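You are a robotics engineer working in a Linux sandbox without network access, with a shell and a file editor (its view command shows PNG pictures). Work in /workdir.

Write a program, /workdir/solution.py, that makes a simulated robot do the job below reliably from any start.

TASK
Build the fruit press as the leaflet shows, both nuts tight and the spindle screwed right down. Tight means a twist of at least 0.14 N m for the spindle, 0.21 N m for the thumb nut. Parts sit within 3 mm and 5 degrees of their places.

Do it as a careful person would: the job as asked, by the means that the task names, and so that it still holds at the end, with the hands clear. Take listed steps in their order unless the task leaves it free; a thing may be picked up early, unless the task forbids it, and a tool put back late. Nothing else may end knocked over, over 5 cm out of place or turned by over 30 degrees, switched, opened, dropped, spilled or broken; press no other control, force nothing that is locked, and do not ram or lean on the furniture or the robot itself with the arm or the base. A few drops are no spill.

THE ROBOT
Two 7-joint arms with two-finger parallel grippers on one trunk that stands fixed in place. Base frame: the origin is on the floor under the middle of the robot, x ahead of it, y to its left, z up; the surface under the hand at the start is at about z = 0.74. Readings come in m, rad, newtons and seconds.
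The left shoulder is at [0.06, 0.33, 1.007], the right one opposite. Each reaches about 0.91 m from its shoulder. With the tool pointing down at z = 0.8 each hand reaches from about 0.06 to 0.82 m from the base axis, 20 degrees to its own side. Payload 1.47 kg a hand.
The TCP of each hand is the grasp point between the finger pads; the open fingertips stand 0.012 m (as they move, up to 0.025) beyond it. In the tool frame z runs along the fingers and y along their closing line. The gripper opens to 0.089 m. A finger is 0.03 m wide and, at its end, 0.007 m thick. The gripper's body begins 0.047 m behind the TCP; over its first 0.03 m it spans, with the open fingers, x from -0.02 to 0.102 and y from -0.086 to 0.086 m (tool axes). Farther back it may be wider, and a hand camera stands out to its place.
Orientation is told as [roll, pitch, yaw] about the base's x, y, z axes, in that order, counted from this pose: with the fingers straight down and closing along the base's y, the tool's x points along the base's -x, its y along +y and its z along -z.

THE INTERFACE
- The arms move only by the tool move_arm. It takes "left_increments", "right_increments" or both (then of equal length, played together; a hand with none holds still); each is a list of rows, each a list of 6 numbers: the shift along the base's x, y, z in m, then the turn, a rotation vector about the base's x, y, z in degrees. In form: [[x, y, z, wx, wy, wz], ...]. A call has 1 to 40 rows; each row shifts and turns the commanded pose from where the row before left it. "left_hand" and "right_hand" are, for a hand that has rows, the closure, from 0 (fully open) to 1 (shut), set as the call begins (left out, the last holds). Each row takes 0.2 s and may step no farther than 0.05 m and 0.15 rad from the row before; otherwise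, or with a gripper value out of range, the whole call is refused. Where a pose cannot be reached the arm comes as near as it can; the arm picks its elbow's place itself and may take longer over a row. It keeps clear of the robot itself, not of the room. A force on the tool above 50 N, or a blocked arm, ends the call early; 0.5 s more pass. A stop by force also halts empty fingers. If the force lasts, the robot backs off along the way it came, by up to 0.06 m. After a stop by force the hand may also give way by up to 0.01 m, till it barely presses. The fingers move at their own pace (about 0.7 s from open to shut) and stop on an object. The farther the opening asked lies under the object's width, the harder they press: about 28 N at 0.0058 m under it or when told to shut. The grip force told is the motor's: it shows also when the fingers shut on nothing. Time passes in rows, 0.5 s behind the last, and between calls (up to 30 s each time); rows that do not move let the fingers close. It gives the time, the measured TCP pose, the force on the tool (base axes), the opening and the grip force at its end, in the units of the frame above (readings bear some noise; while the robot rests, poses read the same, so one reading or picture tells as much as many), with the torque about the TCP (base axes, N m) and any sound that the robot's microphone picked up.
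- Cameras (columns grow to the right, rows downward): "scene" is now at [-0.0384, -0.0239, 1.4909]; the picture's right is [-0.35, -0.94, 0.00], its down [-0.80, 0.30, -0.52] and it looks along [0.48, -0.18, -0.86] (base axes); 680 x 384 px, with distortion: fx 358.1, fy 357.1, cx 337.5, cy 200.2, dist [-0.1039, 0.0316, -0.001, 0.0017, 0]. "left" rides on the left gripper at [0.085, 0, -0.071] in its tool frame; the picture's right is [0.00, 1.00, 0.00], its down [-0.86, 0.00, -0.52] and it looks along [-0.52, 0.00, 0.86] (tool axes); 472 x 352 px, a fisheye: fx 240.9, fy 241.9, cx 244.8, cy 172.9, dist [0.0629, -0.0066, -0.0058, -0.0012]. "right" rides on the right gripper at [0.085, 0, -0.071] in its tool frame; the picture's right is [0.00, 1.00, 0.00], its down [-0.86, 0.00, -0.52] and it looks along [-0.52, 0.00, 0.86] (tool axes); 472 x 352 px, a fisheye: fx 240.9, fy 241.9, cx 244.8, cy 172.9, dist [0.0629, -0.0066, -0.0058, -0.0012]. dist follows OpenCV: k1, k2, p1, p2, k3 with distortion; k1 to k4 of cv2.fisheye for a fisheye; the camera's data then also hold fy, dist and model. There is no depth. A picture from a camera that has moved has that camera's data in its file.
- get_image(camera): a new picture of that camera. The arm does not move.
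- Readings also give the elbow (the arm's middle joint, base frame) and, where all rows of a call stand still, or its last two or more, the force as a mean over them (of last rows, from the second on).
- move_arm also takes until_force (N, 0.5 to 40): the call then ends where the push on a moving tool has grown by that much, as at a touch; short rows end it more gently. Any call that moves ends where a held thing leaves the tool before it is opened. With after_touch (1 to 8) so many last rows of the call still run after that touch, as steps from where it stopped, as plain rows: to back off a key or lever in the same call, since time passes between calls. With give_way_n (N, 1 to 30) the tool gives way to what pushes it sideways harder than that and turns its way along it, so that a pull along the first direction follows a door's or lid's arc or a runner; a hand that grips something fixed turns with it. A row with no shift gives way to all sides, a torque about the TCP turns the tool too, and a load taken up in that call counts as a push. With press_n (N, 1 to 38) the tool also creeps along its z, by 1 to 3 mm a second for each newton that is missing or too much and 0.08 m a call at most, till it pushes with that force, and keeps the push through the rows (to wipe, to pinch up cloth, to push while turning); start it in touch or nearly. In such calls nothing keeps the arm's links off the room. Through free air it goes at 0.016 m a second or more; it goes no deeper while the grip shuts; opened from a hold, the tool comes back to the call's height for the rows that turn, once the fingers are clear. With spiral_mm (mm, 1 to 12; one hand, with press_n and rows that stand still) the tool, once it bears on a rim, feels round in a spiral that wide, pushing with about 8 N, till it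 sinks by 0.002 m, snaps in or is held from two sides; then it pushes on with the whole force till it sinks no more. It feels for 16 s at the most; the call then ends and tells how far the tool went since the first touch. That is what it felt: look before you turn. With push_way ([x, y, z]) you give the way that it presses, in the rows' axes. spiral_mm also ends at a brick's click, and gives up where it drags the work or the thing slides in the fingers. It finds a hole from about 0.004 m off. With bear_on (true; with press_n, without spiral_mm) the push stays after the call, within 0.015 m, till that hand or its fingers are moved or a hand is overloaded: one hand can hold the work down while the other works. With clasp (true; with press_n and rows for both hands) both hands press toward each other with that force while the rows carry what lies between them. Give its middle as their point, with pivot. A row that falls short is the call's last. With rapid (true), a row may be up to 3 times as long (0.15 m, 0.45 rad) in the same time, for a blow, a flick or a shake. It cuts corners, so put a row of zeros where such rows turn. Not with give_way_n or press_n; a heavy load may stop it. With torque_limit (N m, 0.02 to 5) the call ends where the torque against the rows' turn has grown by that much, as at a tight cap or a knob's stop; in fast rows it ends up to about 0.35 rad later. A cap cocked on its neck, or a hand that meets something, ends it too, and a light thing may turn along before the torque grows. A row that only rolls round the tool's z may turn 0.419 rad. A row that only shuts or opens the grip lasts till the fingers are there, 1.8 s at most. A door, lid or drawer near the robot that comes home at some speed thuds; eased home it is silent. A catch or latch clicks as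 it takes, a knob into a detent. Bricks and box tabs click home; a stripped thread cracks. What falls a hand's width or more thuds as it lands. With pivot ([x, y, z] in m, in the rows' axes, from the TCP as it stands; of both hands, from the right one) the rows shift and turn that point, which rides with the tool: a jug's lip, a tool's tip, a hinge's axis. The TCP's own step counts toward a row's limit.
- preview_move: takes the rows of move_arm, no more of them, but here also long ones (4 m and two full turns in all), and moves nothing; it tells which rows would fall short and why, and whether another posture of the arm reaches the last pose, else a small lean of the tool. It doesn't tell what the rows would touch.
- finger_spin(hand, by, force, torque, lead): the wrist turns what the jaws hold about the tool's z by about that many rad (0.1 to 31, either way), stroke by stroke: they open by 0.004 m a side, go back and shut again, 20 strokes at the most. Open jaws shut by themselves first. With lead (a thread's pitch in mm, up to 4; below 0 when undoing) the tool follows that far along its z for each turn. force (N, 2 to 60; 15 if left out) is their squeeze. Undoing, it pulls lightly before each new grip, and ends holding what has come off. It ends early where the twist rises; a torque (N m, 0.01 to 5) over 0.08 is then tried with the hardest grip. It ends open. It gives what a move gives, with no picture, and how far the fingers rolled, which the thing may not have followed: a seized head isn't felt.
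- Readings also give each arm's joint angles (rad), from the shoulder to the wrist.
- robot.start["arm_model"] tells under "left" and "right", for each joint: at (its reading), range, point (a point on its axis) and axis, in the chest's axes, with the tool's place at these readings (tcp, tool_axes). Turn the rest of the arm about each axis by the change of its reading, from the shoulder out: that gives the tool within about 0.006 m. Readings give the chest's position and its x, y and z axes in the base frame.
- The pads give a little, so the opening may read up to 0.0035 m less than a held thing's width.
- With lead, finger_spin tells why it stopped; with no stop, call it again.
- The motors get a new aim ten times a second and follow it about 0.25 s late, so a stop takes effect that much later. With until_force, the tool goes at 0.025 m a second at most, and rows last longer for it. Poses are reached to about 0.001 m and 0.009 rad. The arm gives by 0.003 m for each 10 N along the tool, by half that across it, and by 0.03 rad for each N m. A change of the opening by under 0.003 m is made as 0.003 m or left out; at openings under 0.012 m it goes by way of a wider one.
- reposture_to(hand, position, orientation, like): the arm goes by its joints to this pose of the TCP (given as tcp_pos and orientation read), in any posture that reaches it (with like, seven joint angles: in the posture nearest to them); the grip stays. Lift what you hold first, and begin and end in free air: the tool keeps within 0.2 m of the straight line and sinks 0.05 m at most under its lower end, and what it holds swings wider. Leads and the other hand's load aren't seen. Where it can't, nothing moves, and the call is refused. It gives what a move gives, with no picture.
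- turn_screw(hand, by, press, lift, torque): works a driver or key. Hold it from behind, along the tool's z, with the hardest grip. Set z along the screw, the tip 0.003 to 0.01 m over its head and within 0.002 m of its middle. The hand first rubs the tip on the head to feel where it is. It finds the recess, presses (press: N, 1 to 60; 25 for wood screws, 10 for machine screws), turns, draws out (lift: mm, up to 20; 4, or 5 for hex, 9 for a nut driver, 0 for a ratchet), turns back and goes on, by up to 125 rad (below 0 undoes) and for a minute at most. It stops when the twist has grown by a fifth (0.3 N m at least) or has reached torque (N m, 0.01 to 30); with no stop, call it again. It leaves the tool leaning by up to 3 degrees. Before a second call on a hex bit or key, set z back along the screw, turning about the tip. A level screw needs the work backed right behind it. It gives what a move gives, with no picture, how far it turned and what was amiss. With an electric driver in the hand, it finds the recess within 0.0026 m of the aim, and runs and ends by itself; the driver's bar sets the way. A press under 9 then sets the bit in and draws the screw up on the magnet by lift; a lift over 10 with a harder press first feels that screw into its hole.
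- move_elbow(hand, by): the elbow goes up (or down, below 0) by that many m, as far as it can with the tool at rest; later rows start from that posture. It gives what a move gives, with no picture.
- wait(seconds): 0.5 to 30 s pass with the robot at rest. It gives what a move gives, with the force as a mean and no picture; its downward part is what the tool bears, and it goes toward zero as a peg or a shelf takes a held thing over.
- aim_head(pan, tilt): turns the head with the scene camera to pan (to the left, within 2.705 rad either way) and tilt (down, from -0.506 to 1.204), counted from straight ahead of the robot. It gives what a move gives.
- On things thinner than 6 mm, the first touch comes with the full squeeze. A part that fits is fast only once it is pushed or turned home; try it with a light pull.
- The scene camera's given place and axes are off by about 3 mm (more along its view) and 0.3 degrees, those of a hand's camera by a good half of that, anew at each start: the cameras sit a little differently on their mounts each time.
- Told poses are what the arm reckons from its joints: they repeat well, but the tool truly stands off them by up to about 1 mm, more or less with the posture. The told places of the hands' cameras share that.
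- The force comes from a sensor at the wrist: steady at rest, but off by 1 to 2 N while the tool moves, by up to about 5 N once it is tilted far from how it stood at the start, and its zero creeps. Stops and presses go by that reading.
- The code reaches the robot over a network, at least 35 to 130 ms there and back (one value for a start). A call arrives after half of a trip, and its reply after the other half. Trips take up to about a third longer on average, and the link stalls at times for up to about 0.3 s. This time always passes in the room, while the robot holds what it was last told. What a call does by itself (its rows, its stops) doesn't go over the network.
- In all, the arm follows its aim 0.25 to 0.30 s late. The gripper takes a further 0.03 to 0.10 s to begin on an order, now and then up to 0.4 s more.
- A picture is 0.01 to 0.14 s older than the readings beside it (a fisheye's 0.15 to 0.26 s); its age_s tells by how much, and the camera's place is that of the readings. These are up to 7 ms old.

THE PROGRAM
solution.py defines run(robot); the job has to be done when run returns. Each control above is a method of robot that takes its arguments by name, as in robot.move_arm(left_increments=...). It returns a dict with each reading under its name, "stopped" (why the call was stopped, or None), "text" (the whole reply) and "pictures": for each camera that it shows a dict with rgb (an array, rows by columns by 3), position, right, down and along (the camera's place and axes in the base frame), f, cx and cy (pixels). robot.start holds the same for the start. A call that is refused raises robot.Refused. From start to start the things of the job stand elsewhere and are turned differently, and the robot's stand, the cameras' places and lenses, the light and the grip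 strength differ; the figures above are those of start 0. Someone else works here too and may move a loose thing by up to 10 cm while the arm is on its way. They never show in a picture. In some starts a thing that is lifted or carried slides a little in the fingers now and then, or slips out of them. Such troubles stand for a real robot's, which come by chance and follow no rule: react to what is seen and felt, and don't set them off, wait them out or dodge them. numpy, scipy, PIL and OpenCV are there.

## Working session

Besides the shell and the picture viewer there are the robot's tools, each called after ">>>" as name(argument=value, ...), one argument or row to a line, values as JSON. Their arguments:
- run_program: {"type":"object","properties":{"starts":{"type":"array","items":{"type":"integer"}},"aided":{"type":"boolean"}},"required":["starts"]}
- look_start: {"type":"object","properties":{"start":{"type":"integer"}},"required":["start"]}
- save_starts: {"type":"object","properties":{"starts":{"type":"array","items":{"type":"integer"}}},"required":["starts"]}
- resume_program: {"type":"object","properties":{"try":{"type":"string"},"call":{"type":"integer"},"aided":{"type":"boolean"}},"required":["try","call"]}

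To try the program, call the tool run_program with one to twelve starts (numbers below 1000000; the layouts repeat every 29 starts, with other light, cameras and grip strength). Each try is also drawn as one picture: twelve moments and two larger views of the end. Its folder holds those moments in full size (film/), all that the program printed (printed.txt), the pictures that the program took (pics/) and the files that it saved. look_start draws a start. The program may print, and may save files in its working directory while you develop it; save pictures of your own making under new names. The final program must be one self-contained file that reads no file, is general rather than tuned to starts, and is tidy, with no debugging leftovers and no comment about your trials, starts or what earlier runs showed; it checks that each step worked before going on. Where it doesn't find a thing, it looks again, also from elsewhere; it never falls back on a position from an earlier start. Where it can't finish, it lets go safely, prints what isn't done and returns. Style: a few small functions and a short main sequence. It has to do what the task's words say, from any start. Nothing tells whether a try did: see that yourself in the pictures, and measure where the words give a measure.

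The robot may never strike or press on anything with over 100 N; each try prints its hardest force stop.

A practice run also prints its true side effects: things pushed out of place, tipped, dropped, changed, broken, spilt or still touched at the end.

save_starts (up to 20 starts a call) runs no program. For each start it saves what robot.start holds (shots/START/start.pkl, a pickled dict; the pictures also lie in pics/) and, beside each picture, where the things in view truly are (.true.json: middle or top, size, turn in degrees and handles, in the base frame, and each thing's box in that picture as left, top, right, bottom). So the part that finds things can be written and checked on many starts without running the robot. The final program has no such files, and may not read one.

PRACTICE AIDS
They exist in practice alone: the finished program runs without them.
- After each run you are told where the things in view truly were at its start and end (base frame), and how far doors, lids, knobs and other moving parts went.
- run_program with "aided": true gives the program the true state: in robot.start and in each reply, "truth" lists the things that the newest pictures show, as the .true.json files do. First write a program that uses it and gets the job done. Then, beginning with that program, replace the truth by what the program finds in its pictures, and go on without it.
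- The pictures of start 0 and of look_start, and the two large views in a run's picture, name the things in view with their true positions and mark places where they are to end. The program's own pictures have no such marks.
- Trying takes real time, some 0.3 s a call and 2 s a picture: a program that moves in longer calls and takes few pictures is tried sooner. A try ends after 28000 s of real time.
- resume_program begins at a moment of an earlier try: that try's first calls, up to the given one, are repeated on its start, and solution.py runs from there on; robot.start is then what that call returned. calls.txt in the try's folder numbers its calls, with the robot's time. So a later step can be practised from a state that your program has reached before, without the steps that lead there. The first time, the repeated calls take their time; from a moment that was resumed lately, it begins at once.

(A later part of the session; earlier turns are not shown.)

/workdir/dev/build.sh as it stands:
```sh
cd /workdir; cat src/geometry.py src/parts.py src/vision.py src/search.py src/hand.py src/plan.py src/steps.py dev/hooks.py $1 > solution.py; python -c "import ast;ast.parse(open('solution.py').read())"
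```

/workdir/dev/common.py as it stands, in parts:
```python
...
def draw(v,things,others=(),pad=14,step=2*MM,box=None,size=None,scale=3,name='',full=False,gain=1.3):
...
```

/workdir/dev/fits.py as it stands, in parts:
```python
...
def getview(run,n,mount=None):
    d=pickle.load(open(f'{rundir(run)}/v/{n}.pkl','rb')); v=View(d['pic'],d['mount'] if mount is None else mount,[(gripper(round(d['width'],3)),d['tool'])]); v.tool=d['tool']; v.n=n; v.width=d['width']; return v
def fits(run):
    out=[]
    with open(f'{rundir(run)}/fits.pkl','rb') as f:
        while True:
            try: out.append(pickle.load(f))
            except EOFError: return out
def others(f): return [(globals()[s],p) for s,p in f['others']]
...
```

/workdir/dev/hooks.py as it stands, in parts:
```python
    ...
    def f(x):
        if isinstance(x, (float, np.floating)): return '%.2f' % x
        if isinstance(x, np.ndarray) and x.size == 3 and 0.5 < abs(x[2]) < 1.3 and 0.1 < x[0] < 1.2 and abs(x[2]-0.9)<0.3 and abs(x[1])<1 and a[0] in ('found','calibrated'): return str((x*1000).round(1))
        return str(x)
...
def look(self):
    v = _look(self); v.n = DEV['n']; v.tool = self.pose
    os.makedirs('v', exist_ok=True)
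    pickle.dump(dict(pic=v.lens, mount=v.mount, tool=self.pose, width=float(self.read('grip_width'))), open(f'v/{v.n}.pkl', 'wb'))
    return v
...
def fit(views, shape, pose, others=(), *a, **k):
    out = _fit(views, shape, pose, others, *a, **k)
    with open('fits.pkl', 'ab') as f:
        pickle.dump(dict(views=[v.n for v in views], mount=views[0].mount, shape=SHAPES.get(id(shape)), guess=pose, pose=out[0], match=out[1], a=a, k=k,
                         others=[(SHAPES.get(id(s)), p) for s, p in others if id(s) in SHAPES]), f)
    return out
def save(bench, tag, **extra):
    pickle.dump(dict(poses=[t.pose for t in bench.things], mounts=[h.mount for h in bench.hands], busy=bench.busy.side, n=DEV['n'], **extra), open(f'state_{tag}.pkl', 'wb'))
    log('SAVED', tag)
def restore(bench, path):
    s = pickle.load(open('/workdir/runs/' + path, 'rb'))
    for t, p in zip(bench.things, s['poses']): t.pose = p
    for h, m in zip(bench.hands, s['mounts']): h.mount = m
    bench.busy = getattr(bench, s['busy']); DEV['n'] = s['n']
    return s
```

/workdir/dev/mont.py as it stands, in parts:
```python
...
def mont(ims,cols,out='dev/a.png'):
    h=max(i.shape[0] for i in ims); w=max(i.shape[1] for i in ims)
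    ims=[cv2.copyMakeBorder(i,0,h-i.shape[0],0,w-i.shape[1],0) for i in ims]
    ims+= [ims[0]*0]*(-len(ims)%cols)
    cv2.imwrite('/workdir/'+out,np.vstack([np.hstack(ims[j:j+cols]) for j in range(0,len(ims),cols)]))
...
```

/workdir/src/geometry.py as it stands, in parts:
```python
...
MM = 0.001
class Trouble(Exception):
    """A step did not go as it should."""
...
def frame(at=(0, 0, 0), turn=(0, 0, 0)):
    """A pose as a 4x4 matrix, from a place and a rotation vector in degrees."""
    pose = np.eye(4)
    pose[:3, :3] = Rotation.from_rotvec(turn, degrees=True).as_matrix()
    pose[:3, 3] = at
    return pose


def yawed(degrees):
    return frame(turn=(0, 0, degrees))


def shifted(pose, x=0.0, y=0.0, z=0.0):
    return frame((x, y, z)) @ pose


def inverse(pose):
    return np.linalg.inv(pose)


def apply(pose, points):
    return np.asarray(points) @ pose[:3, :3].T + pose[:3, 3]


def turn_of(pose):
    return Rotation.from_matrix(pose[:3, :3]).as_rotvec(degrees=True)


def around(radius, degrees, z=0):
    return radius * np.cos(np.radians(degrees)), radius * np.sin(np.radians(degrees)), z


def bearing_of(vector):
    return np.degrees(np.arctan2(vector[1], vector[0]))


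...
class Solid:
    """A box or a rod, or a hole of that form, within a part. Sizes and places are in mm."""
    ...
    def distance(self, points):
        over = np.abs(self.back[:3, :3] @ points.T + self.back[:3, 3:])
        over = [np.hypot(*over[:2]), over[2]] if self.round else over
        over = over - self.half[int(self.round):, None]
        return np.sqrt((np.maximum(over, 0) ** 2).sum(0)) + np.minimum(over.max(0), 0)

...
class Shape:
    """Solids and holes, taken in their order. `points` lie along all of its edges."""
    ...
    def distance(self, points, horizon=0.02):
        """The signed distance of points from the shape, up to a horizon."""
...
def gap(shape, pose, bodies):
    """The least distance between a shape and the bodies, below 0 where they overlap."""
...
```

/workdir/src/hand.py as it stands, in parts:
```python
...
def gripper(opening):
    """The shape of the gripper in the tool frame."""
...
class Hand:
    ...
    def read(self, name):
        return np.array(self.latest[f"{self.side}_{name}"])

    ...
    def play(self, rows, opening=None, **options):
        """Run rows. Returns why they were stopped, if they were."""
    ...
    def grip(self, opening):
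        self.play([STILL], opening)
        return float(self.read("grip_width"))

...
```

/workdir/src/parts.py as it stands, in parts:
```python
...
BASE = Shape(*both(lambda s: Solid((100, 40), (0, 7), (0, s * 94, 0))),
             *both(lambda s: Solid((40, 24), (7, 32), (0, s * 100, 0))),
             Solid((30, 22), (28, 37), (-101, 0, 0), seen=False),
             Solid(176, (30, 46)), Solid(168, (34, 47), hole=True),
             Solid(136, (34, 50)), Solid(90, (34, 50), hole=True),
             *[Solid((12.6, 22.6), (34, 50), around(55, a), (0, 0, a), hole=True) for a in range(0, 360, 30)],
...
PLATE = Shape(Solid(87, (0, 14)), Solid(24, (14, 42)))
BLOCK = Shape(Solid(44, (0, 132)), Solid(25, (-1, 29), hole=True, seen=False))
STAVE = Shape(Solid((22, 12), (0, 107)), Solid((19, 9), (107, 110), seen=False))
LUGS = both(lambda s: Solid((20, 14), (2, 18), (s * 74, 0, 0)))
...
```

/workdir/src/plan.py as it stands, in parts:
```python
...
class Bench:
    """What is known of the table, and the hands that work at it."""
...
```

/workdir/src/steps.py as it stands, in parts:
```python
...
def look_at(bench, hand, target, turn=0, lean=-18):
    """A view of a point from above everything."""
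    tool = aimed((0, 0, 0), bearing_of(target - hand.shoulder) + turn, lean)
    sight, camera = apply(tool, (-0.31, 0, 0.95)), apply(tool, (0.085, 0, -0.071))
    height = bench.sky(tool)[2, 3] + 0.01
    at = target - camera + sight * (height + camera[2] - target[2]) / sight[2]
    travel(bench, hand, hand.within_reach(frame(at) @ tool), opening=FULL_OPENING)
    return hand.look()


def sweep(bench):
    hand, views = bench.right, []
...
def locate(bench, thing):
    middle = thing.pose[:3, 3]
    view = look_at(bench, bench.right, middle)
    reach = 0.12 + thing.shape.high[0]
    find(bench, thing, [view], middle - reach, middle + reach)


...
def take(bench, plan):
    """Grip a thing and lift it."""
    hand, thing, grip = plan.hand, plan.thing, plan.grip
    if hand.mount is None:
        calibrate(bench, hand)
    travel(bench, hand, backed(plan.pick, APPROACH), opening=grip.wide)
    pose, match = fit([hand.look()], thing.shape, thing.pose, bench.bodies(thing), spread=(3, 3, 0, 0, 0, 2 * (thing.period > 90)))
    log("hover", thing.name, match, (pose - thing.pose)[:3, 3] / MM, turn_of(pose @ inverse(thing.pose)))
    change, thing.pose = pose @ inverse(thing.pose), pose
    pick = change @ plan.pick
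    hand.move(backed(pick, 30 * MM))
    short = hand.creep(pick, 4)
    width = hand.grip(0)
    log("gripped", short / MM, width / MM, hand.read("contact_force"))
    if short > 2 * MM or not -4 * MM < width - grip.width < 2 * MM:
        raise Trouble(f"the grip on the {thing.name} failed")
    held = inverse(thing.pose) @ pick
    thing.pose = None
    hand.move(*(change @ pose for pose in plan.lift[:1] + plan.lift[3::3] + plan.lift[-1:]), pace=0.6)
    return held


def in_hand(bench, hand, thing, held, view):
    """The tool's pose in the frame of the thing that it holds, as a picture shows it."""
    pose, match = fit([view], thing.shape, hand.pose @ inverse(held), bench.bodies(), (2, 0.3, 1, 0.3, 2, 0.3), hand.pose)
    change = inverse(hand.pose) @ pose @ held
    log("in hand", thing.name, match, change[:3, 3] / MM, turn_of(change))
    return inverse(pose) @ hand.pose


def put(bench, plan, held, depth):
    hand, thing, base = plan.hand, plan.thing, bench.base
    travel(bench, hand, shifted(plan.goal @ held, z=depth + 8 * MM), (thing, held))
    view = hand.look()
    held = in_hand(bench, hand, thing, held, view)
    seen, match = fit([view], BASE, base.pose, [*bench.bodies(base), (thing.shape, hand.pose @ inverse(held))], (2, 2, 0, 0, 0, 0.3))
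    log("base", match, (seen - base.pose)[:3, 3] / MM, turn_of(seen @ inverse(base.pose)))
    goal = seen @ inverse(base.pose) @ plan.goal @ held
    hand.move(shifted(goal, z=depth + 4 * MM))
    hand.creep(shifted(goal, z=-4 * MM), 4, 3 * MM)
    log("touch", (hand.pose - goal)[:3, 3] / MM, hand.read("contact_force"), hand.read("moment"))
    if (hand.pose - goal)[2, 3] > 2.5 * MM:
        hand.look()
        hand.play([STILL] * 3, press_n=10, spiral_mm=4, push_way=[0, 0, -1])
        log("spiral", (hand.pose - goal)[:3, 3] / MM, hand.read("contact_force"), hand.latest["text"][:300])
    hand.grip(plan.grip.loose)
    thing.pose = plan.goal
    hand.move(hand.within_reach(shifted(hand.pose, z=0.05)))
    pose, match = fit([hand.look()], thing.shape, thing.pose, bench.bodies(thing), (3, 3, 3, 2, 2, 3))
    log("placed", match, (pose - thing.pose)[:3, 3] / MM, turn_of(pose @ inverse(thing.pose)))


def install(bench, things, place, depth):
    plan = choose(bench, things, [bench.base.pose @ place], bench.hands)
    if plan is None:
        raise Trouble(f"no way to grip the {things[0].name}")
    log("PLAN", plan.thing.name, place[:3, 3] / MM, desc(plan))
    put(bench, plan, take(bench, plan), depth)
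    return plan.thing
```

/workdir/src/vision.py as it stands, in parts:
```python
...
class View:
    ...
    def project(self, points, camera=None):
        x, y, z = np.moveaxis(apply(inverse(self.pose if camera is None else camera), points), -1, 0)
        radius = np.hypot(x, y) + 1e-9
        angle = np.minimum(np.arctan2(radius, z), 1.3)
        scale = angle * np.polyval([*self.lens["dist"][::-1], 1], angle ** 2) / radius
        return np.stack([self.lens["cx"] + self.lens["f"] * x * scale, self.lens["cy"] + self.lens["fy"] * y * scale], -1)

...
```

View /workdir/dev/a.png

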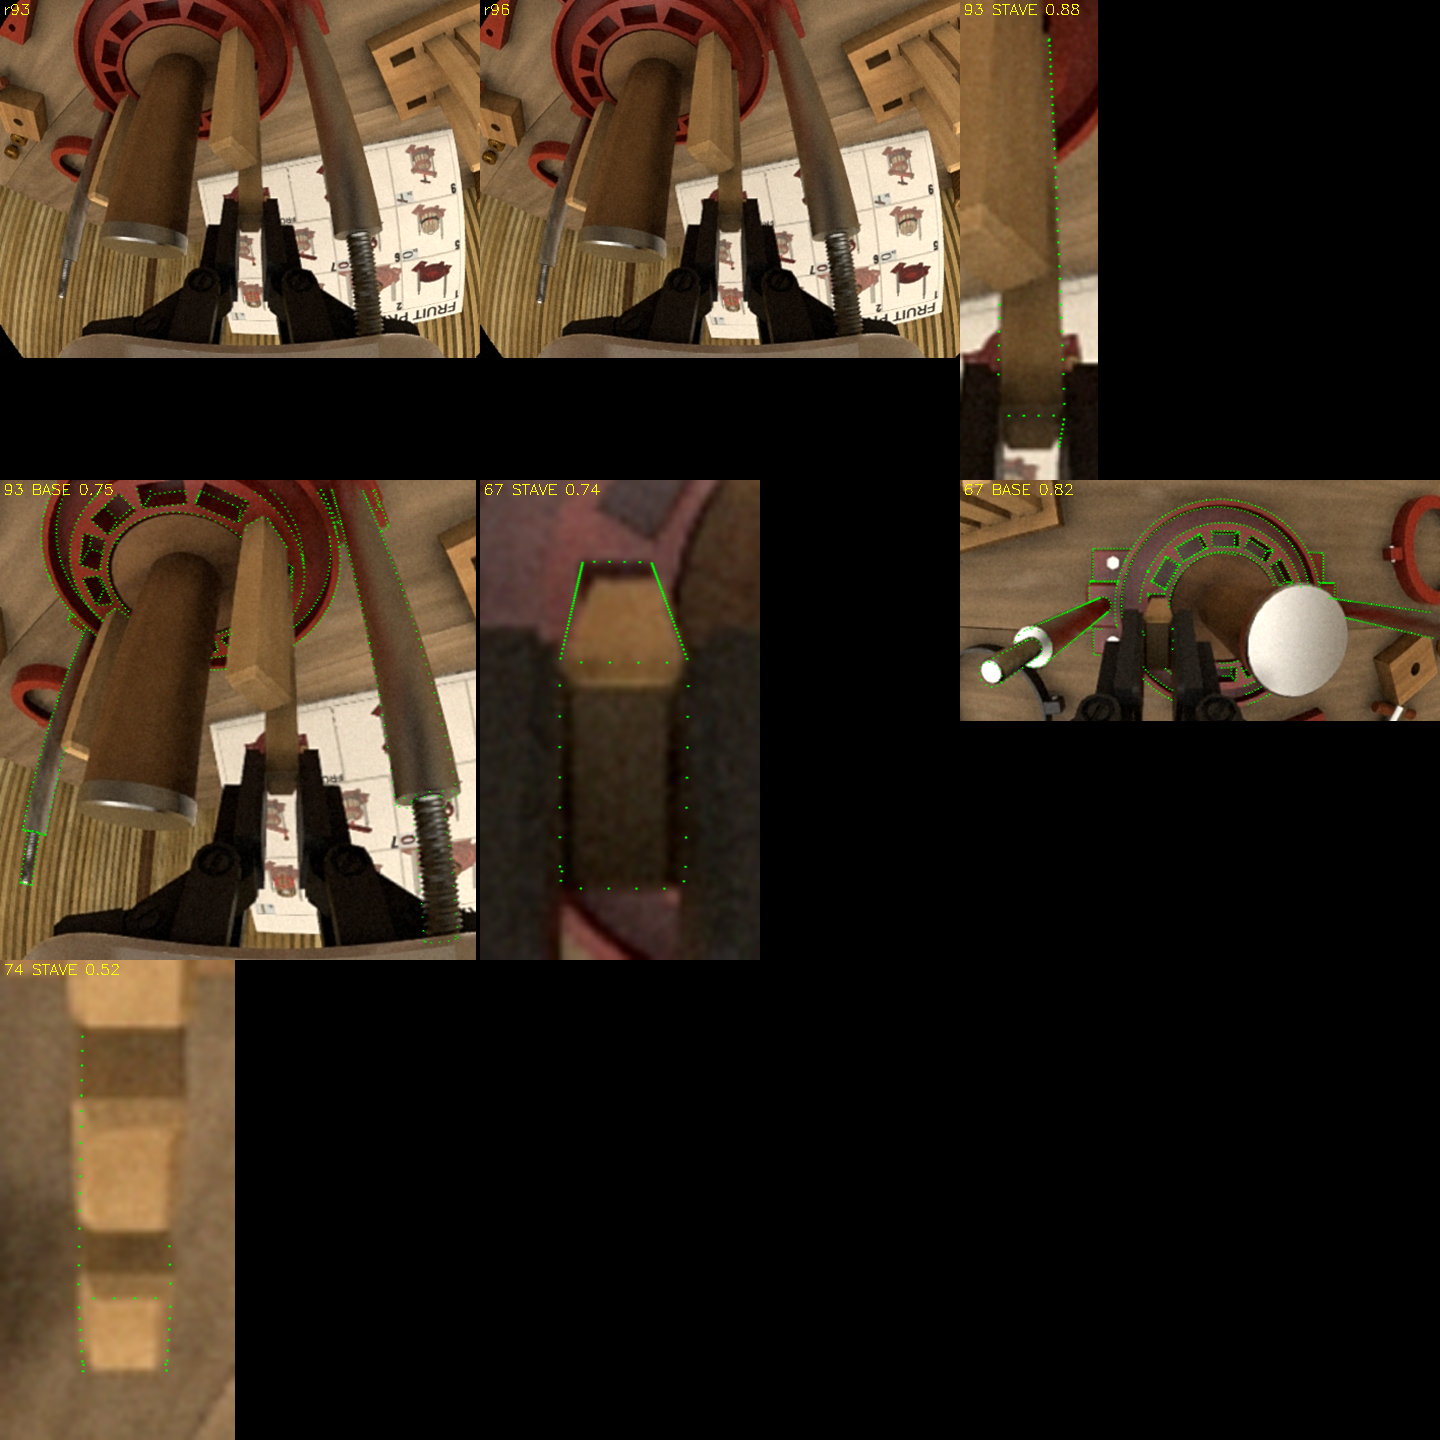

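```bash
cd /workdir; python - <<'E'
import sys; sys.path.insert(0,'/workdir/dev')
from fits import *
v=getview('009',96); B=[f for f in fits('009') if f['views']==[93] and f['shape']=='BASE'][0]['pose']
for z in (184,200,214): print(z,apply(inverse(v.tool)@B,(0,0.1,z*MM))*1000)
print('F tool',inverse(v.tool)[:3,:3]@[-2.7,-1.9,7.2],'M',inverse(v.tool)[:3,:3]@[0.38,0.09,0.25])
p=apply(inverse(v.tool)@B,(0,0.1,.214)); print(np.cross(p,inverse(v.tool)[:3,:3]@[-2.7,-1.9,7.2]))
E
ls runs/004_start0/*.pkl runs/005_start0/*.pkl runs/006_start0/*.pkl runs/007_start0/*.pkl | sed 's/.*runs//' | tr '\n' ' '; ls runs/009_start0/film
```

```text
184 [ 34.0983  30.45   -18.8376]
200 [ 26.2875  30.7014 -32.7993]
214 [ 19.453   30.9213 -45.0157]
F tool [-2.2991 -2.8674 -7.0166] M [-0.3704  0.2689 -0.0745]
[-0.346   0.24    0.0153]
/004_start0/bar0.pkl /004_start0/base0.pkl /004_start0/base1.pkl /004_start0/base2.pkl /004_start0/base3.pkl /004_start0/black0.pkl /004_start0/black1.pkl /004_start0/blk0.pkl /004_start0/leaf0.pkl /004_start0/leaf1.pkl /004_start0/leaf10.pkl /004_start0/leaf11.pkl /004_start0/leaf2.pkl /004_start0/leaf3.pkl /004_start0/leaf4.pkl /004_start0/leaf5.pkl /004_start0/leaf6.pkl /004_start0/leaf7.pkl /004_start0/leaf8.pkl /004_start0/leaf9.pkl /004_start0/nut0.pkl /004_start0/plate0.pkl /004_start0/rack0.pkl /004_start0/rack1.pkl /004_start0/red0.pkl /004_start0/red1.pkl /004_start0/spin0.pkl /004_start0/spin1.pkl /005_start0/g0.0.pkl /005_start0/g0.2.pkl /005_start0/g0.4.pkl /005_start0/g0.6.pkl /005_start0/g0.7.pkl /005_start0/g0.8.pkl /005_start0/g0.9.pkl /005_start0/g1.0.pkl /006_start0/bar0.pkl /006_start0/bar1.pkl /006_start0/base0.pkl /006_start0/base1.pkl /006_start0/base2.pkl /006_start0/base3.pkl /006_start0/base4.pkl /006_start0/base5.pkl /006_start0/base6.pkl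 /006_start0/base7.pkl /006_start0/base8.pkl /006_start0/base9.pkl /006_start0/black0.pkl /006_start0/black1.pkl /006_start0/blk0.pkl /006_start0/blk1.pkl /006_start0/nut0.pkl /006_start0/nut1.pkl /006_start0/nut2.pkl /006_start0/plate0.pkl /006_start0/plate1.pkl /006_start0/post0.pkl /006_start0/post1.pkl /006_start0/post2.pkl /006_start0/post3.pkl /006_start0/rack0.pkl /006_start0/rack1.pkl /006_start0/rack2.pkl /006_start0/red0.pkl /006_start0/red1.pkl /006_start0/spin0.pkl /006_start0/spin1.pkl /006_start0/spin2.pkl /006_start0/spin3.pkl /007_start0/side0.pkl /007_start0/side1.pkl /007_start0/side2.pkl /007_start0/side3.pkl /007_start0/side4.pkl 00_0s.png
01_14s.png
02_32s.png
03_65s.png
04_78s.png
05_92s.png
06_114s.png
07_128s.png
08_146s.png
09_163s.png
10_205s.png
11_220s.png
```

```bash
cd /workdir; python - <<'E'
import sys; sys.path.insert(0,'/workdir/dev')
from fits import *
v=getview('009',96); B=[f for f in fits('009') if f['views']==[93] and f['shape']=='BASE'][0]['pose']
g=gripper(0.017)
for z in (0,-0.01,-0.023): print(gap(g,shifted(v.tool,z=z),[(BASE,B)]))
print(BASE.points[:,2].max(), len(BASE.points), BASE.low, BASE.high)
print(g.distance(np.array([[.009,.031,-.0656],[.009,.031,-.060],[.009,.031,-.065]])))
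print(BASE.distance(np.array([[0,0.1035,.214],[0,.1,.2]])))
E
```

```text
0.0005608268082837181
-0.006942825653959468
-0.00910520346538042
0.21400000000000002 3260 [-0.116 -0.114  0.   ] [0.088 0.114 0.214]
[-0.0006 -0.005   0.    ]
[-0.     -0.0035]
```

```bash
cd /workdir; python dev/fits.py 009 3 500 r93:190,110,280,200 r80:200,0,300,100 r80:200,160,300,260 r108:200,160,300,260 r113 r37
```

```text
(no output)
```

View /workdir/dev/a.png

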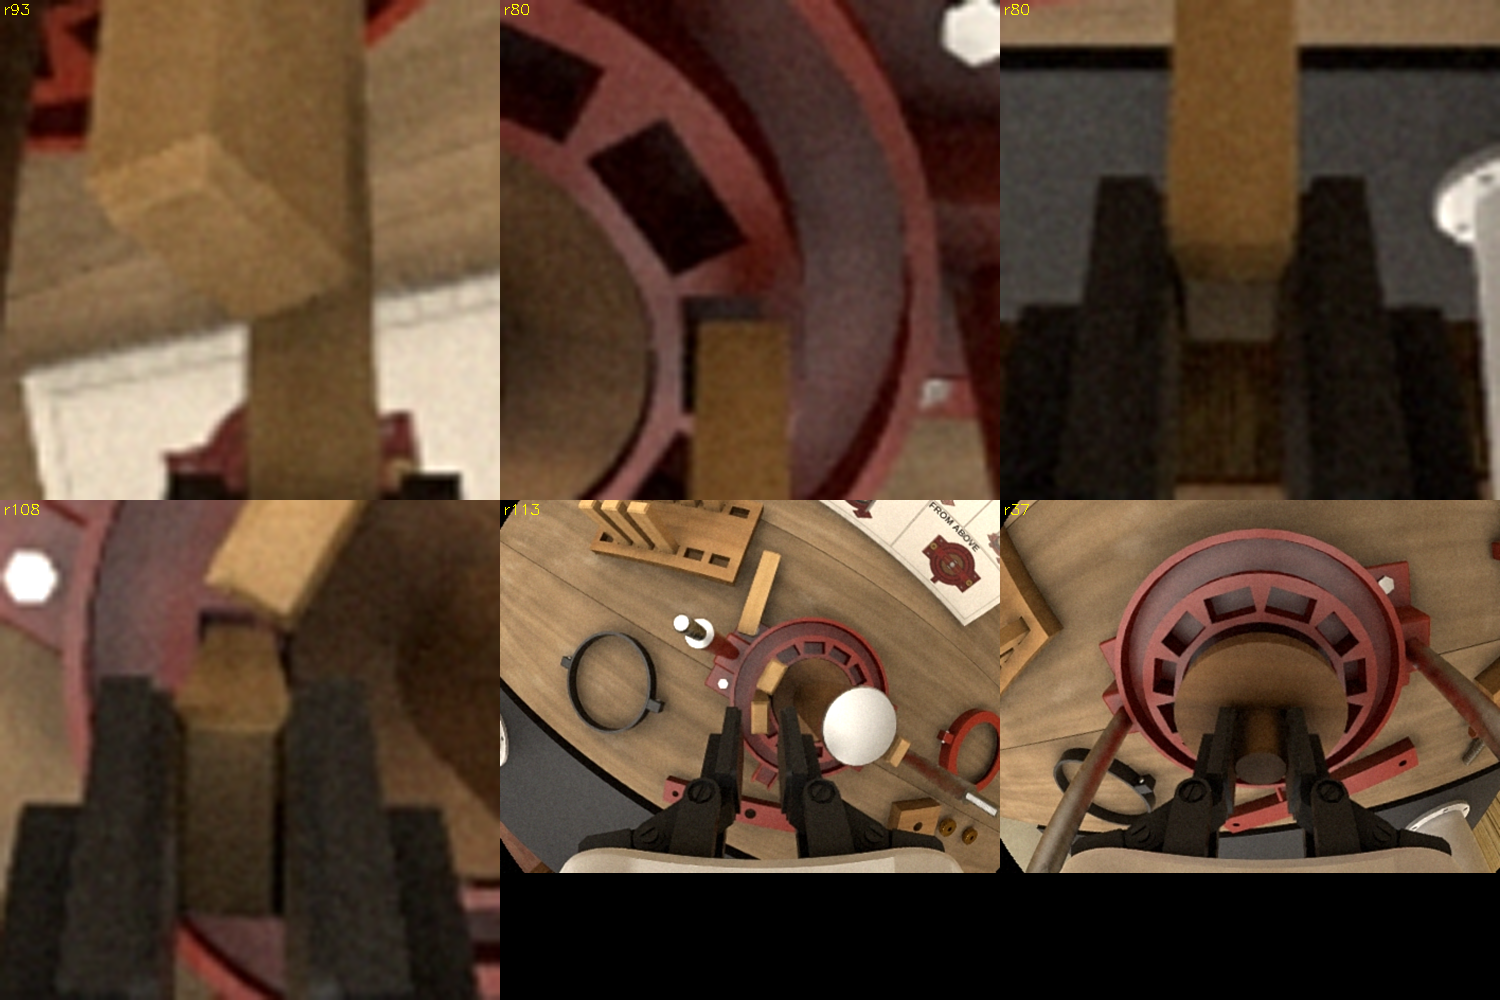

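```bash
cd /workdir; python - <<'E'
s=open('/workdir/src/parts.py').read()
s=s.replace("STAVE = Shape(Solid((22, 12), (0, 107)), Solid((19, 9), (107, 110), seen=False))","STAVE = Shape(Solid((22, 12), (3, 107)), Solid((19, 9), (0, 110)))")
s=s.replace("BLOCK = Shape(Solid(44, (0, 132))","BLOCK = Shape(Solid(44.7, (0, 131))")
open('/workdir/src/parts.py','w').write(s)
s=open('/workdir/src/steps.py').read()
s=s.replace("    held = inverse(thing.pose) @ pick\n","    held = grip.pose\n")
s=s.replace("(2, 0.3, 1, 0.3, 2, 0.3), hand.pose)","(1, 0.3, 1, 0.3, 0.5, 0.3), hand.pose, reaches=(2.5, 2, 1.5, 1.5))")
s=s.replace("""        hand.look()
        hand.play(""","""        hand.look()
        if (hand.pose - goal)[2, 3] > depth + 2 * MM:
            raise Trouble("touched early")
        hand.play(""")
s=s.replace('hand.latest["text"][:300]','hand.latest.get("the right tool went since the first touch")')
open('/workdir/src/steps.py','w').write(s)
E
cat > dev/e2.py <<'E'
def Z(z,a=0,x=0,y=0): return frame((x*MM,y*MM,z*MM),(0,0,a))
def run(robot):
    b=Bench(robot)
    restore(b,'009_start0/state_block.pkl')
    locate(b,b.rack)
    left=list(b.staves)
    for a in (90,270,60,120,240,300,30,150,210,330,0,180):
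        left.remove(install(b,left,Z(34,a+90,*around(55,a)[:2]),0.016)); save(b,f's{a}')
    locate(b,b.black_hoop); install(b,[b.black_hoop],Z(50),0.094); save(b,'black')
    locate(b,b.red_hoop); install(b,[b.red_hoop],Z(127),0.018); save(b,'red')
    locate(b,b.bar); install(b,[b.bar],Z(184,90),0.030); save(b,'bar')
E
sh dev/build.sh dev/e2.py
```

```text
(no output)
```

>>> resume_program(
  try="009_start0",
  call=57,
)

```text
start 0: the program crashed; ended at 385 s after 147 calls; force stops 0; side effects: tq stave0 is still touched; picture: runs/010_start0/film.png
truly, at the start (base frame, m): stave middle [0.476, 0.187, 0.801], turned -78.0 degrees; stave middle [0.554, 0.168, 0.801], turned -78.0 degrees; stave middle [0.497, 0.087, 0.801], turned -78.0 degrees; stave middle [0.568, 0.101, 0.801], turned -78.0 degrees; stave middle [0.54, 0.234, 0.801], turned -78.0 degrees; stave middle [0.49, 0.12, 0.801], turned -78.0 degrees; stave middle [0.574, 0.068, 0.801], turned -78.0 degrees; stave middle [0.504, 0.053, 0.801], turned -78.0 degrees; stave middle [0.547, 0.201, 0.801], turned -78.0 degrees; stave middle [0.47, 0.22, 0.801], turned -78.0 degrees; stave middle [0.561, 0.135, 0.801], turned -78.0 degrees; stave middle [0.483, 0.153, 0.801], turned -78.0 degrees; black hoop middle [0.301, 0.11, 0.749], turned -82.0 degrees; red top hoop middle [0.475, -0.402, 0.75], turned -84.0 degrees; pressing plate middle [0.332, -0.646, 0.761], turned -139.0 degrees; pressing block middle [0.476, -0.551, 0.806], turned 106.0 degrees
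truly, at the end (base frame, m): stave middle [0.471, -0.123, 0.845], turned -90.0 degrees; stave middle [0.387, -0.168, 0.829], turned 150.0 degrees; stave middle [0.442, -0.168, 0.829], turned 30.0 degrees; stave middle [0.441, -0.069, 0.83], turned -30.0 degrees; stave middle [0.367, -0.147, 0.829], turned 120.0 degrees; stave middle [0.367, -0.093, 0.829], turned -120.0 degrees; stave middle [0.415, -0.175, 0.829], turned 0.0 degrees; stave middle [0.415, -0.065, 0.829], turned -180.0 degrees; stave middle [0.464, -0.072, 0.838], turned -55.0 degrees; stave middle [0.462, -0.148, 0.829], turned -120.0 degrees; stave middle [0.387, -0.072, 0.829], turned -150.0 degrees; stave middle [0.483, 0.153, 0.801], turned -78.0 degrees; black hoop middle [0.301, 0.11, 0.749], turned -82.0 degrees; red top hoop middle [0.475, -0.402, 0.75], turned -84.0 degrees; pressing plate middle [0.416, -0.12, 0.795], turned -108.0 degrees; pressing block middle [0.416, -0.12, 0.854], turned 136.0 degrees
ave 0.76 [-0.34  0.48  0.  ] [0.   0.   0.57]
 157   298s gripped 0.62 12.00 [ 0.4 -0.3  0.1]
 160   304s in hand stave 0.64 [-0.95  0.13 -0.23] [-0.19 -0.03 -0.09]
 160   304s base 0.79 [ 0.9  -0.62  0.  ] [0.   0.   0.09]
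 162   308s touch [ 0.73  0.27 -0.1 ] [ 0.5 -0.2  0.1] [0.05 0.05 0.01]
 165   311s placed 0.75 [ 2.78 -3.34 -0.5 ] [-1.64 -1.28  0.22]
 165   311s SAVED s150
 165   311s PLAN stave [-47.63 -27.5   34.  ] r x3 lean-30 tw61/-100 st0.60
 167   315s hover stave 0.45 [ 0.22 -0.52  0.  ] [ 0.    0.   -0.04]
 170   319s gripped 0.64 12.00 [ 0.3 -0.3 -0.1]
 173   330s in hand stave 0.66 [ 0.94  0.65 -0.87] [-0.38  0.81 -0.05]
 173   330s base 0.78 [-0.56  0.69  0.  ] [ 0.    0.   -0.35]
 175   332s touch [ 0.78  0.26 16.86] [0.5 0.  0.7] [ 0.    0.07 -0.04]
 177   342s spiral [ 4.98  2.76 -0.34] [ 0.1 -0.4  0.7] [0.0038, 0.0019, -0.0173]
 180   344s placed 0.73 [-2.25 -0.81  1.28] [-0.27  0.52 -0.2 ]
 180   344s SAVED s210
 180   344s PLAN stave [ 47.63 -27.5   34.  ] r x3 lean-15 tw52/39 st0.57
 182   351s hover stave 0.63 [-2.59  1.35  0.  ] [0.   0.   0.74]
 185   355s gripped 1.48 12.00 [ 0.4 -0.4  0.1]
 188   362s in hand stave 0.83 [-0.08 -0.61  0.86] [-0.5  -0.32 -0.28]
 188   362s base 0.70 [ 0.1  -0.84  0.  ] [ 0.    0.   -0.25]
 190   365s touch [0.58 0.43 1.69] [ 0.6 -0.7  0.7] [0.07 0.03 0.02]
 193   367s placed 0.79 [-0.05 -0.85 -0.71] [-0.08 -0.34 -0.44]
 193   367s SAVED s330
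 193   367s PLAN stave [55.  0. 34.] r x0 lean0 tw51/63 st0.60
 195   372s hover stave 0.80 [-2.21  1.81  0.  ] [0.   0.   1.03]
 198   376s gripped 0.90 12.00 [ 0.1 -0.6  0.2]
 201   383s in hand stave 0.67 [ 0.61 -0.83 -0.54] [-0.12  0.24 -0.04]
 201   383s base 0.78 [-0.07 -0.42  0.  ] [ 0.    0.   -0.29]
 203   385s touch [ 1.1   0.72 18.05] [ 0.4 -0.3  0.1] [ 0.05  0.04 -0.01]
Traceback (most recent call last):
  File "solution.py", line 891, in run
    left.remove(install(b,left,Z(34,a+90,*around(55,a)[:2]),0.016)); save(b,f's{a}')
                ~~~~~~~^^^^^^^^^^^^^^^^^^^^^^^^^^^^^^^^^^^^^^^^^^^
  File "solution.py", line 832, in install
    put(bench, plan, take(bench, plan), depth)
    ~~~^^^^^^^^^^^^^^^^^^^^^^^^^^^^^^^^^^^^^^^
  File "solution.py", line 817, in put
    raise Trouble("touched early")
<run_path>.Trouble: touched early
```

```bash
cd /workdir; grep -v SAVED runs/010_start0/printed.txt | head -60; grep -n "spiral" runs/010_start0/trace.txt | cut -c1-120,300-700
```

```text
  59   109s found rack 0.65 0.69 [521.5 142.4 740. ] 101.73
  59   109s PLAN stave [ 0. 55. 34.] r x-3 lean30 tw58/-35 st0.60
  61   115s hover stave 0.70 [-1.15  1.45  0.  ] [ 0.    0.   -0.65]
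  64   119s gripped 0.34 12.00 [-0.1  0.2  0. ]
  67   128s in hand stave 0.80 [-1.27  0.13  0.67] [-0.68 -0.35  0.41]
  67   128s base 0.81 [-0.43 -0.07  0.  ] [ 0.    0.   -0.08]
  69   131s touch [0.31 0.51 0.8 ] [ 0.5 -0.5  0.2] [ 0.   -0.12 -0.02]
  72   134s placed 0.90 [ 0.72 -0.01 -0.24] [-0.12 -0.56  0.28]
  72   134s PLAN stave [ -0. -55.  34.] r x-3 lean30 tw-106/-22 st0.53
  74   138s hover stave 0.77 [-1.38 -0.49  0.  ] [0.   0.   0.71]
  77   142s gripped 0.75 12.00 [ 0.  -0.4  0.1]
  80   150s in hand stave 0.82 [-1.    0.41  0.13] [ 0.67 -0.35 -0.42]
  80   150s base 0.78 [-0.7  0.1  0. ] [ 0.    0.   -0.07]
  82   154s touch [0.48 0.08 0.64] [0.7 0.  0.3] [ 0.03 -0.07 -0.01]
  85   156s placed 0.91 [-0.    0.05  0.43] [ 0.28 -0.25 -0.3 ]
  85   156s PLAN stave [27.5  47.63 34.  ] r x-3 lean30 tw-109/-60 st0.54
  87   161s hover stave 0.62 [-1.12 -0.97  0.  ] [0.   0.   0.62]
  90   165s gripped 0.44 12.00 [ 0.  -0.3  0. ]
  93   172s in hand stave 0.77 [-0.71  0.86  0.89] [ 0.64 -0.75 -0.46]
  93   172s base 0.83 [-0.7  -0.22  0.  ] [ 0.    0.   -0.14]
  95   175s touch [0.58 0.27 0.04] [ 0.2 -0.4  0.4] [0. 0. 0.]
  98   178s placed 0.93 [ 0.54 -0.25  0.22] [-0.03 -0.47 -0.65]
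  98   178s PLAN stave [-27.5   47.63  34.  ] r x3 lean-30 tw69/-11 st0.55
 100   184s hover stave 0.69 [-0.2   0.09  0.  ] [0.   0.   0.54]
 103   188s gripped 0.99 12.00 [ 0.3 -0.4 -0.1]
 106   195s in hand stave 0.66 [-1.2  -0.4  -0.99] [-0.29  0.84 -0.16]
 106   195s base 0.84 [-0.3  -0.38  0.  ] [ 0.    0.   -0.09]
 108   199s touch [ 0.2   0.59 -0.26] [ 0.1 -0.4  1.3] [0.01 0.02 0.02]
 111   201s placed 0.81 [ 1.31 -0.11 -1.6 ] [-0.18 -0.8  -2.68]
 111   201s PLAN stave [-27.5  -47.63  34.  ] r x3 lean-30 tw66/-69 st0.57
 113   206s hover stave 0.54 [0.19 0.72 0.  ] [ 0.    0.   -0.25]
 116   211s gripped 0.76 12.00 [ 0.2 -0.6 -0.1]
 119   220s in hand stave 0.80 [-0.85  0.68 -0.33] [-0.3   0.35  0.08]
 119   220s base 0.84 [-0.25  1.02  0.  ] [ 0.    0.   -0.26]
 121   224s touch [ 0.23 -0.66 -0.18] [ 0.5 -0.5  0.8] [0.   0.02 0.  ]
 124   226s placed 0.83 [-2.06 -0.11 -0.52] [-0.12  0.28  1.21]
 124   226s PLAN stave [ 27.5  -47.63  34.  ] r x-3 lean30 tw-111/7 st0.47
 126   231s hover stave 0.62 [-0.82 -0.22  0.  ] [0.   0.   0.53]
 129   235s gripped 0.87 12.00 [ 0.3 -0.4 -0.1]
 132   244s in hand stave 0.83 [-0.75 -0.18  1.31] [ 0.92 -0.23 -0.45]
 132   244s base 0.84 [-0.13 -1.13  0.  ] [ 0.    0.   -0.14]
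 134   248s touch [0.56 0.46 0.68] [ 1.   0.  -0.4] [ 0.07 -0.07 -0.02]
 137   250s placed 0.90 [ 0.84 -0.08  0.03] [ 0.29 -0.37 -0.47]
 137   250s PLAN stave [47.63 27.5  34.  ] r x3 lean-30 tw64/97 st0.58
 139   255s hover stave 0.63 [-0.09 -0.1   0.  ] [ 0.    0.   -0.22]
 142   259s gripped 0.57 12.00 [ 0.5 -0.3  0. ]
 145   265s in hand stave 0.57 [-0.16 -0.37 -0.23] [-0.04  0.65 -0.3 ]
 145   265s base 0.79 [ 1.42 -1.72  0.  ] [ 0.    0.   -0.26]
 147   268s touch [ 0.75  0.36 17.07] [ 0.3 -0.6 -0.1] [ 0.06  0.03 -0.01]
 149   285s spiral [-0.35  1.76 13.87] [ 0.3 -0.2  8.1] [-0.0014, 0.0016, -0.0033]
 152   288s placed 0.55 [-0.13  4.68  0.02] [ 3.04 -0.03  0.14]
 152   288s PLAN stave [-47.63  27.5   34.  ] r x-1 lean-15 tw60/26 st0.52
 154   293s hover stave 0.76 [-0.34  0.48  0.  ] [0.   0.   0.57]
 157   298s gripped 0.62 12.00 [ 0.4 -0.3  0.1]
 160   304s in hand stave 0.64 [-0.95  0.13 -0.23] [-0.19 -0.03 -0.09]
 160   304s base 0.79 [ 0.9  -0.62  0.  ] [0.   0.   0.09]
 162   308s touch [ 0.73  0.27 -0.1 ] [ 0.5 -0.2  0.1] [0.05 0.05 0.01]
 165   311s placed 0.75 [ 2.78 -3.34 -0.5 ] [-1.64 -1.28  0.22]
 165   311s PLAN stave [-47.63 -27.5   34.  ] r x3 lean-30 tw61/-100 st0.60
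 167   315s hover stave 0.45 [ 0.22 -0.52  0.  ] [ 0.    0.   -0.04]
92:149 285.3 move_arm {'right_increments': 3, 'press_n': 10, 'spiral_mm': 4, 'push_way': [0, 0, -1]} -> [0.4673, -0.1011, ('the right tool went since the first touch', [-0.0014, 0.0016, -0.0033])]
120:177 341.7 move_arm {'right_increments': 3, 'press_n': 10, 'spiral_mm': 4, 'push_way': [0, 0, -1]} -> [0.3658, -0.135m two sides; the commanded pose is now the measured one [("right joints allow a turn about the tool's z of", [1.92, -5.061]), ('the right tool went since the first touch', [0.0038, 0.0019, -0.0173])]
```

```bash
cd /workdir; grep -E "^(14[4-9]|17[2-5]|20[0-3]) " runs/010_start0/trace.txt | cut -c1-200; python dev/fits.py 010 4 480 145 173 201 r148:200,130,300,230 r204:200,80,300,180
```

```text
144 265.3 move_arm {'right_increments': 12, 'rapid': False} -> [0.4656, -0.1006, 0.9231] F[0.3, -0.2, -0.3] M[0.03, 0.02, 0.0] w0.012 q[-1.009, 1.115, 1.648, 2.058, -0.641, 1.197, -1.201]  [("right jo
145 265.3 get_image {'camera': 'right'} -> None FNone MNone wNone qNone  [('taken', '')]
146 266.6 move_arm {'right_increments': 2, 'rapid': False} -> [0.4682, -0.1026, 0.9199] F[0.4, -0.3, -0.3] M[0.04, 0.04, 0.01] w0.012 q[-1.011, 1.103, 1.641, 2.061, -0.649, 1.19, -1.189]  [("right joi
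147 268.0 move_arm {'right_increments': 9, 'until_force': 4} -> [0.4684, -0.1025, 0.9167] F[0.3, -0.6, -0.1] M[0.06, 0.03, -0.01] w0.012 q[-1.007, 1.105, 1.634, 2.063, -0.653, 1.185, -1.192] stopped i
148 268.0 get_image {'camera': 'right'} -> None FNone MNone wNone qNone  [('taken', '')]
149 285.3 move_arm {'right_increments': 3, 'press_n': 10, 'spiral_mm': 4, 'push_way': [0, 0, -1]} -> [0.4673, -0.1011, 0.9135] F[0.3, -0.2, 8.1] M[0.0, 0.02, -0.01] w0.012 q[-1.011, 1.089, 1.623, 2.07
172 329.6 move_arm {'right_increments': 32, 'rapid': False} -> [0.361, -0.1401, 0.9238] F[0.2, -0.2, 0.0] M[0.04, 0.05, -0.02] w0.012 q[-0.475, -0.71, 1.22, 2.461, 0.162, 1.031, 1.581]  [("right joint
173 329.6 get_image {'camera': 'right'} -> None FNone MNone wNone qNone  [('taken', '')]
174 330.8 move_arm {'right_increments': 2, 'rapid': False} -> [0.3608, -0.1382, 0.9185] F[0.5, -0.1, -0.1] M[0.02, 0.08, -0.03] w0.012 q[-0.482, -0.698, 1.23, 2.464, 0.169, 1.019, 1.585]  [("right joi
175 332.1 move_arm {'right_increments': 8, 'until_force': 4} -> [0.3616, -0.138, 0.9154] F[0.5, 0.0, 0.7] M[0.0, 0.07, -0.04] w0.012 q[-0.489, -0.695, 1.239, 2.468, 0.169, 1.009, 1.588] stopped in row
200 382.7 move_arm {'right_increments': 12, 'rapid': False} -> [0.4677, -0.1207, 0.9201] F[0.3, -0.4, 0.0] M[0.06, 0.03, -0.01] w0.012 q[-1.761, -0.023, 2.229, 2.166, 0.026, 0.96, -1.127]  [("right jo
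201 382.7 get_image {'camera': 'right'} -> None FNone MNone wNone qNone  [('taken', '')]
202 383.9 move_arm {'right_increments': 2, 'rapid': False} -> [0.4707, -0.1213, 0.9168] F[0.1, -0.4, 0.0] M[0.06, 0.01, 0.0] w0.012 q[-1.763, -0.049, 2.225, 2.155, 0.044, 0.962, -1.129]  [("right join
203 385.2 move_arm {'right_increments': 9, 'until_force': 4} -> [0.4704, -0.1209, 0.9146] F[0.4, -0.3, 0.1] M[0.05, 0.04, -0.01] w0.012 q[-1.758, -0.056, 2.22, 2.157, 0.049, 0.956, -1.134] stopped in 
```

View /workdir/dev/a.png

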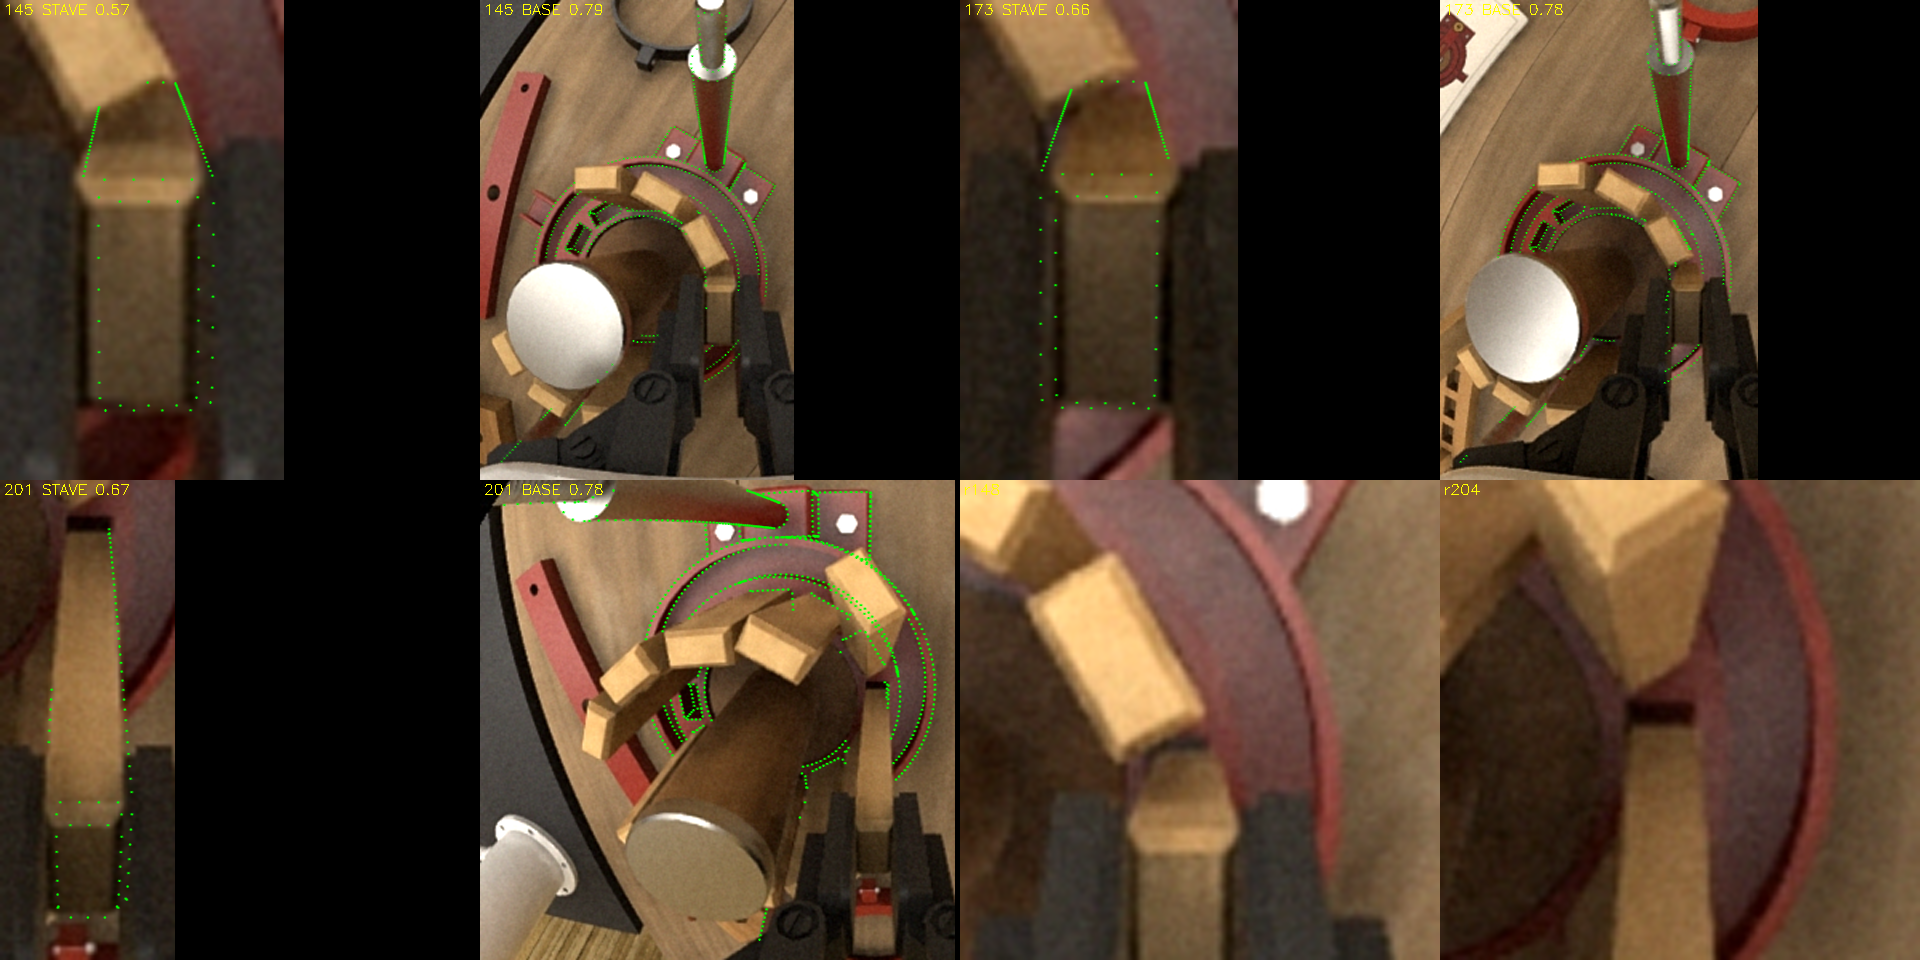

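```bash
cd /workdir; cat > /tmp/a.py <<'E'
import sys; sys.path.insert(0,'/workdir/dev')
from fits import *
F=fits('010')
st=[f for f in F if f['shape']=='STAVE' and len(f['a'])==2]
ims=[]
for f in st:
    n=f['views'][0]; v=getview('010',n)
    fb=[g for g in F if g['views']==[n] and g['shape']=='BASE'][0]
    B0=fb['guess']
    B,m=fit([v],BASE,fb['pose'],others(fb),(3,3,3,0.5,0.5,0.5),reaches=(3,2,1.5,1.5))
    slot=inverse(B0)@f['guess'][:,3]; slot[2]=0.05
    a=bearing_of(slot); R=yawed(-a)[:3,:3]
    d6=R@((B-B0)@slot)[:3]*1000; d3=R@((fb['pose']-B0)@slot)[:3]*1000
    print(n,'slot %4.0f'%a,'xy-fit',d3.round(2),'6dof',d6.round(2),turn_of(B).round(2),'%.2f'%m)
    px=v.project(apply(f['guess'],[(0,0,0),(0,0,.11)])); c=px.mean(0)
    box=np.r_[c[0]-25,px[:,1].min()-25,c[0]+25,px[:,1].max()+25].clip(0).astype(int)
    ims.append(draw(v,[(STAVE,f['guess'])],scale=3.4,box=box,name=str(n),step=5*MM))
mont(ims,11)
E
python /tmp/a.py
```

```text
67 slot   90 xy-fit [-0.06  0.36  0.  ] 6dof [-0.23  0.53 -0.46] [0.01 0.21 0.22] 0.80
80 slot  -90 xy-fit [-0.1  -0.77  0.  ] 6dof [ 0.   -0.7   0.32] [0.12 0.13 0.23] 0.82
93 slot   60 xy-fit [-0.54  0.37  0.  ] 6dof [-0.57  0.4  -0.19] [0.06 0.32 0.15] 0.83
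106 slot  121 xy-fit [-0.17  0.37  0.  ] 6dof [-0.08  0.35  0.21] [0.08 0.13 0.22] 0.83
119 slot -120 xy-fit [-0.75 -0.98  0.  ] 6dof [-0.86 -1.02 -0.56] [0.1  0.09 0.01] 0.85
132 slot  -60 xy-fit [ 0.91 -0.82  0.  ] 6dof [ 0.93 -0.91 -0.05] [0.02 0.24 0.13] 0.84
145 slot   31 xy-fit [ 0.34 -2.46 -0.  ] 6dof [ 0.27 -2.49 -0.12] [-0.09 -0.13 -0.02] 0.78
160 slot  150 xy-fit [-1.09  0.18 -0.  ] 6dof [-1.08  0.18  0.43] [ 0.03 -0.09  0.41] 0.80
173 slot -150 xy-fit [ 0.14 -1.21  0.  ] 6dof [ 0.05 -1.18 -0.48] [ 0.04  0.07 -0.08] 0.80
188 slot  -31 xy-fit [ 0.52 -0.9   0.  ] 6dof [ 0.38 -0.95 -1.53] [0.09 0.12 0.03] 0.72
201 slot    0 xy-fit [-0.07 -0.7   0.  ] 6dof [-0.25 -0.78 -0.36] [-0.05 -0.18 -0.03] 0.77
```

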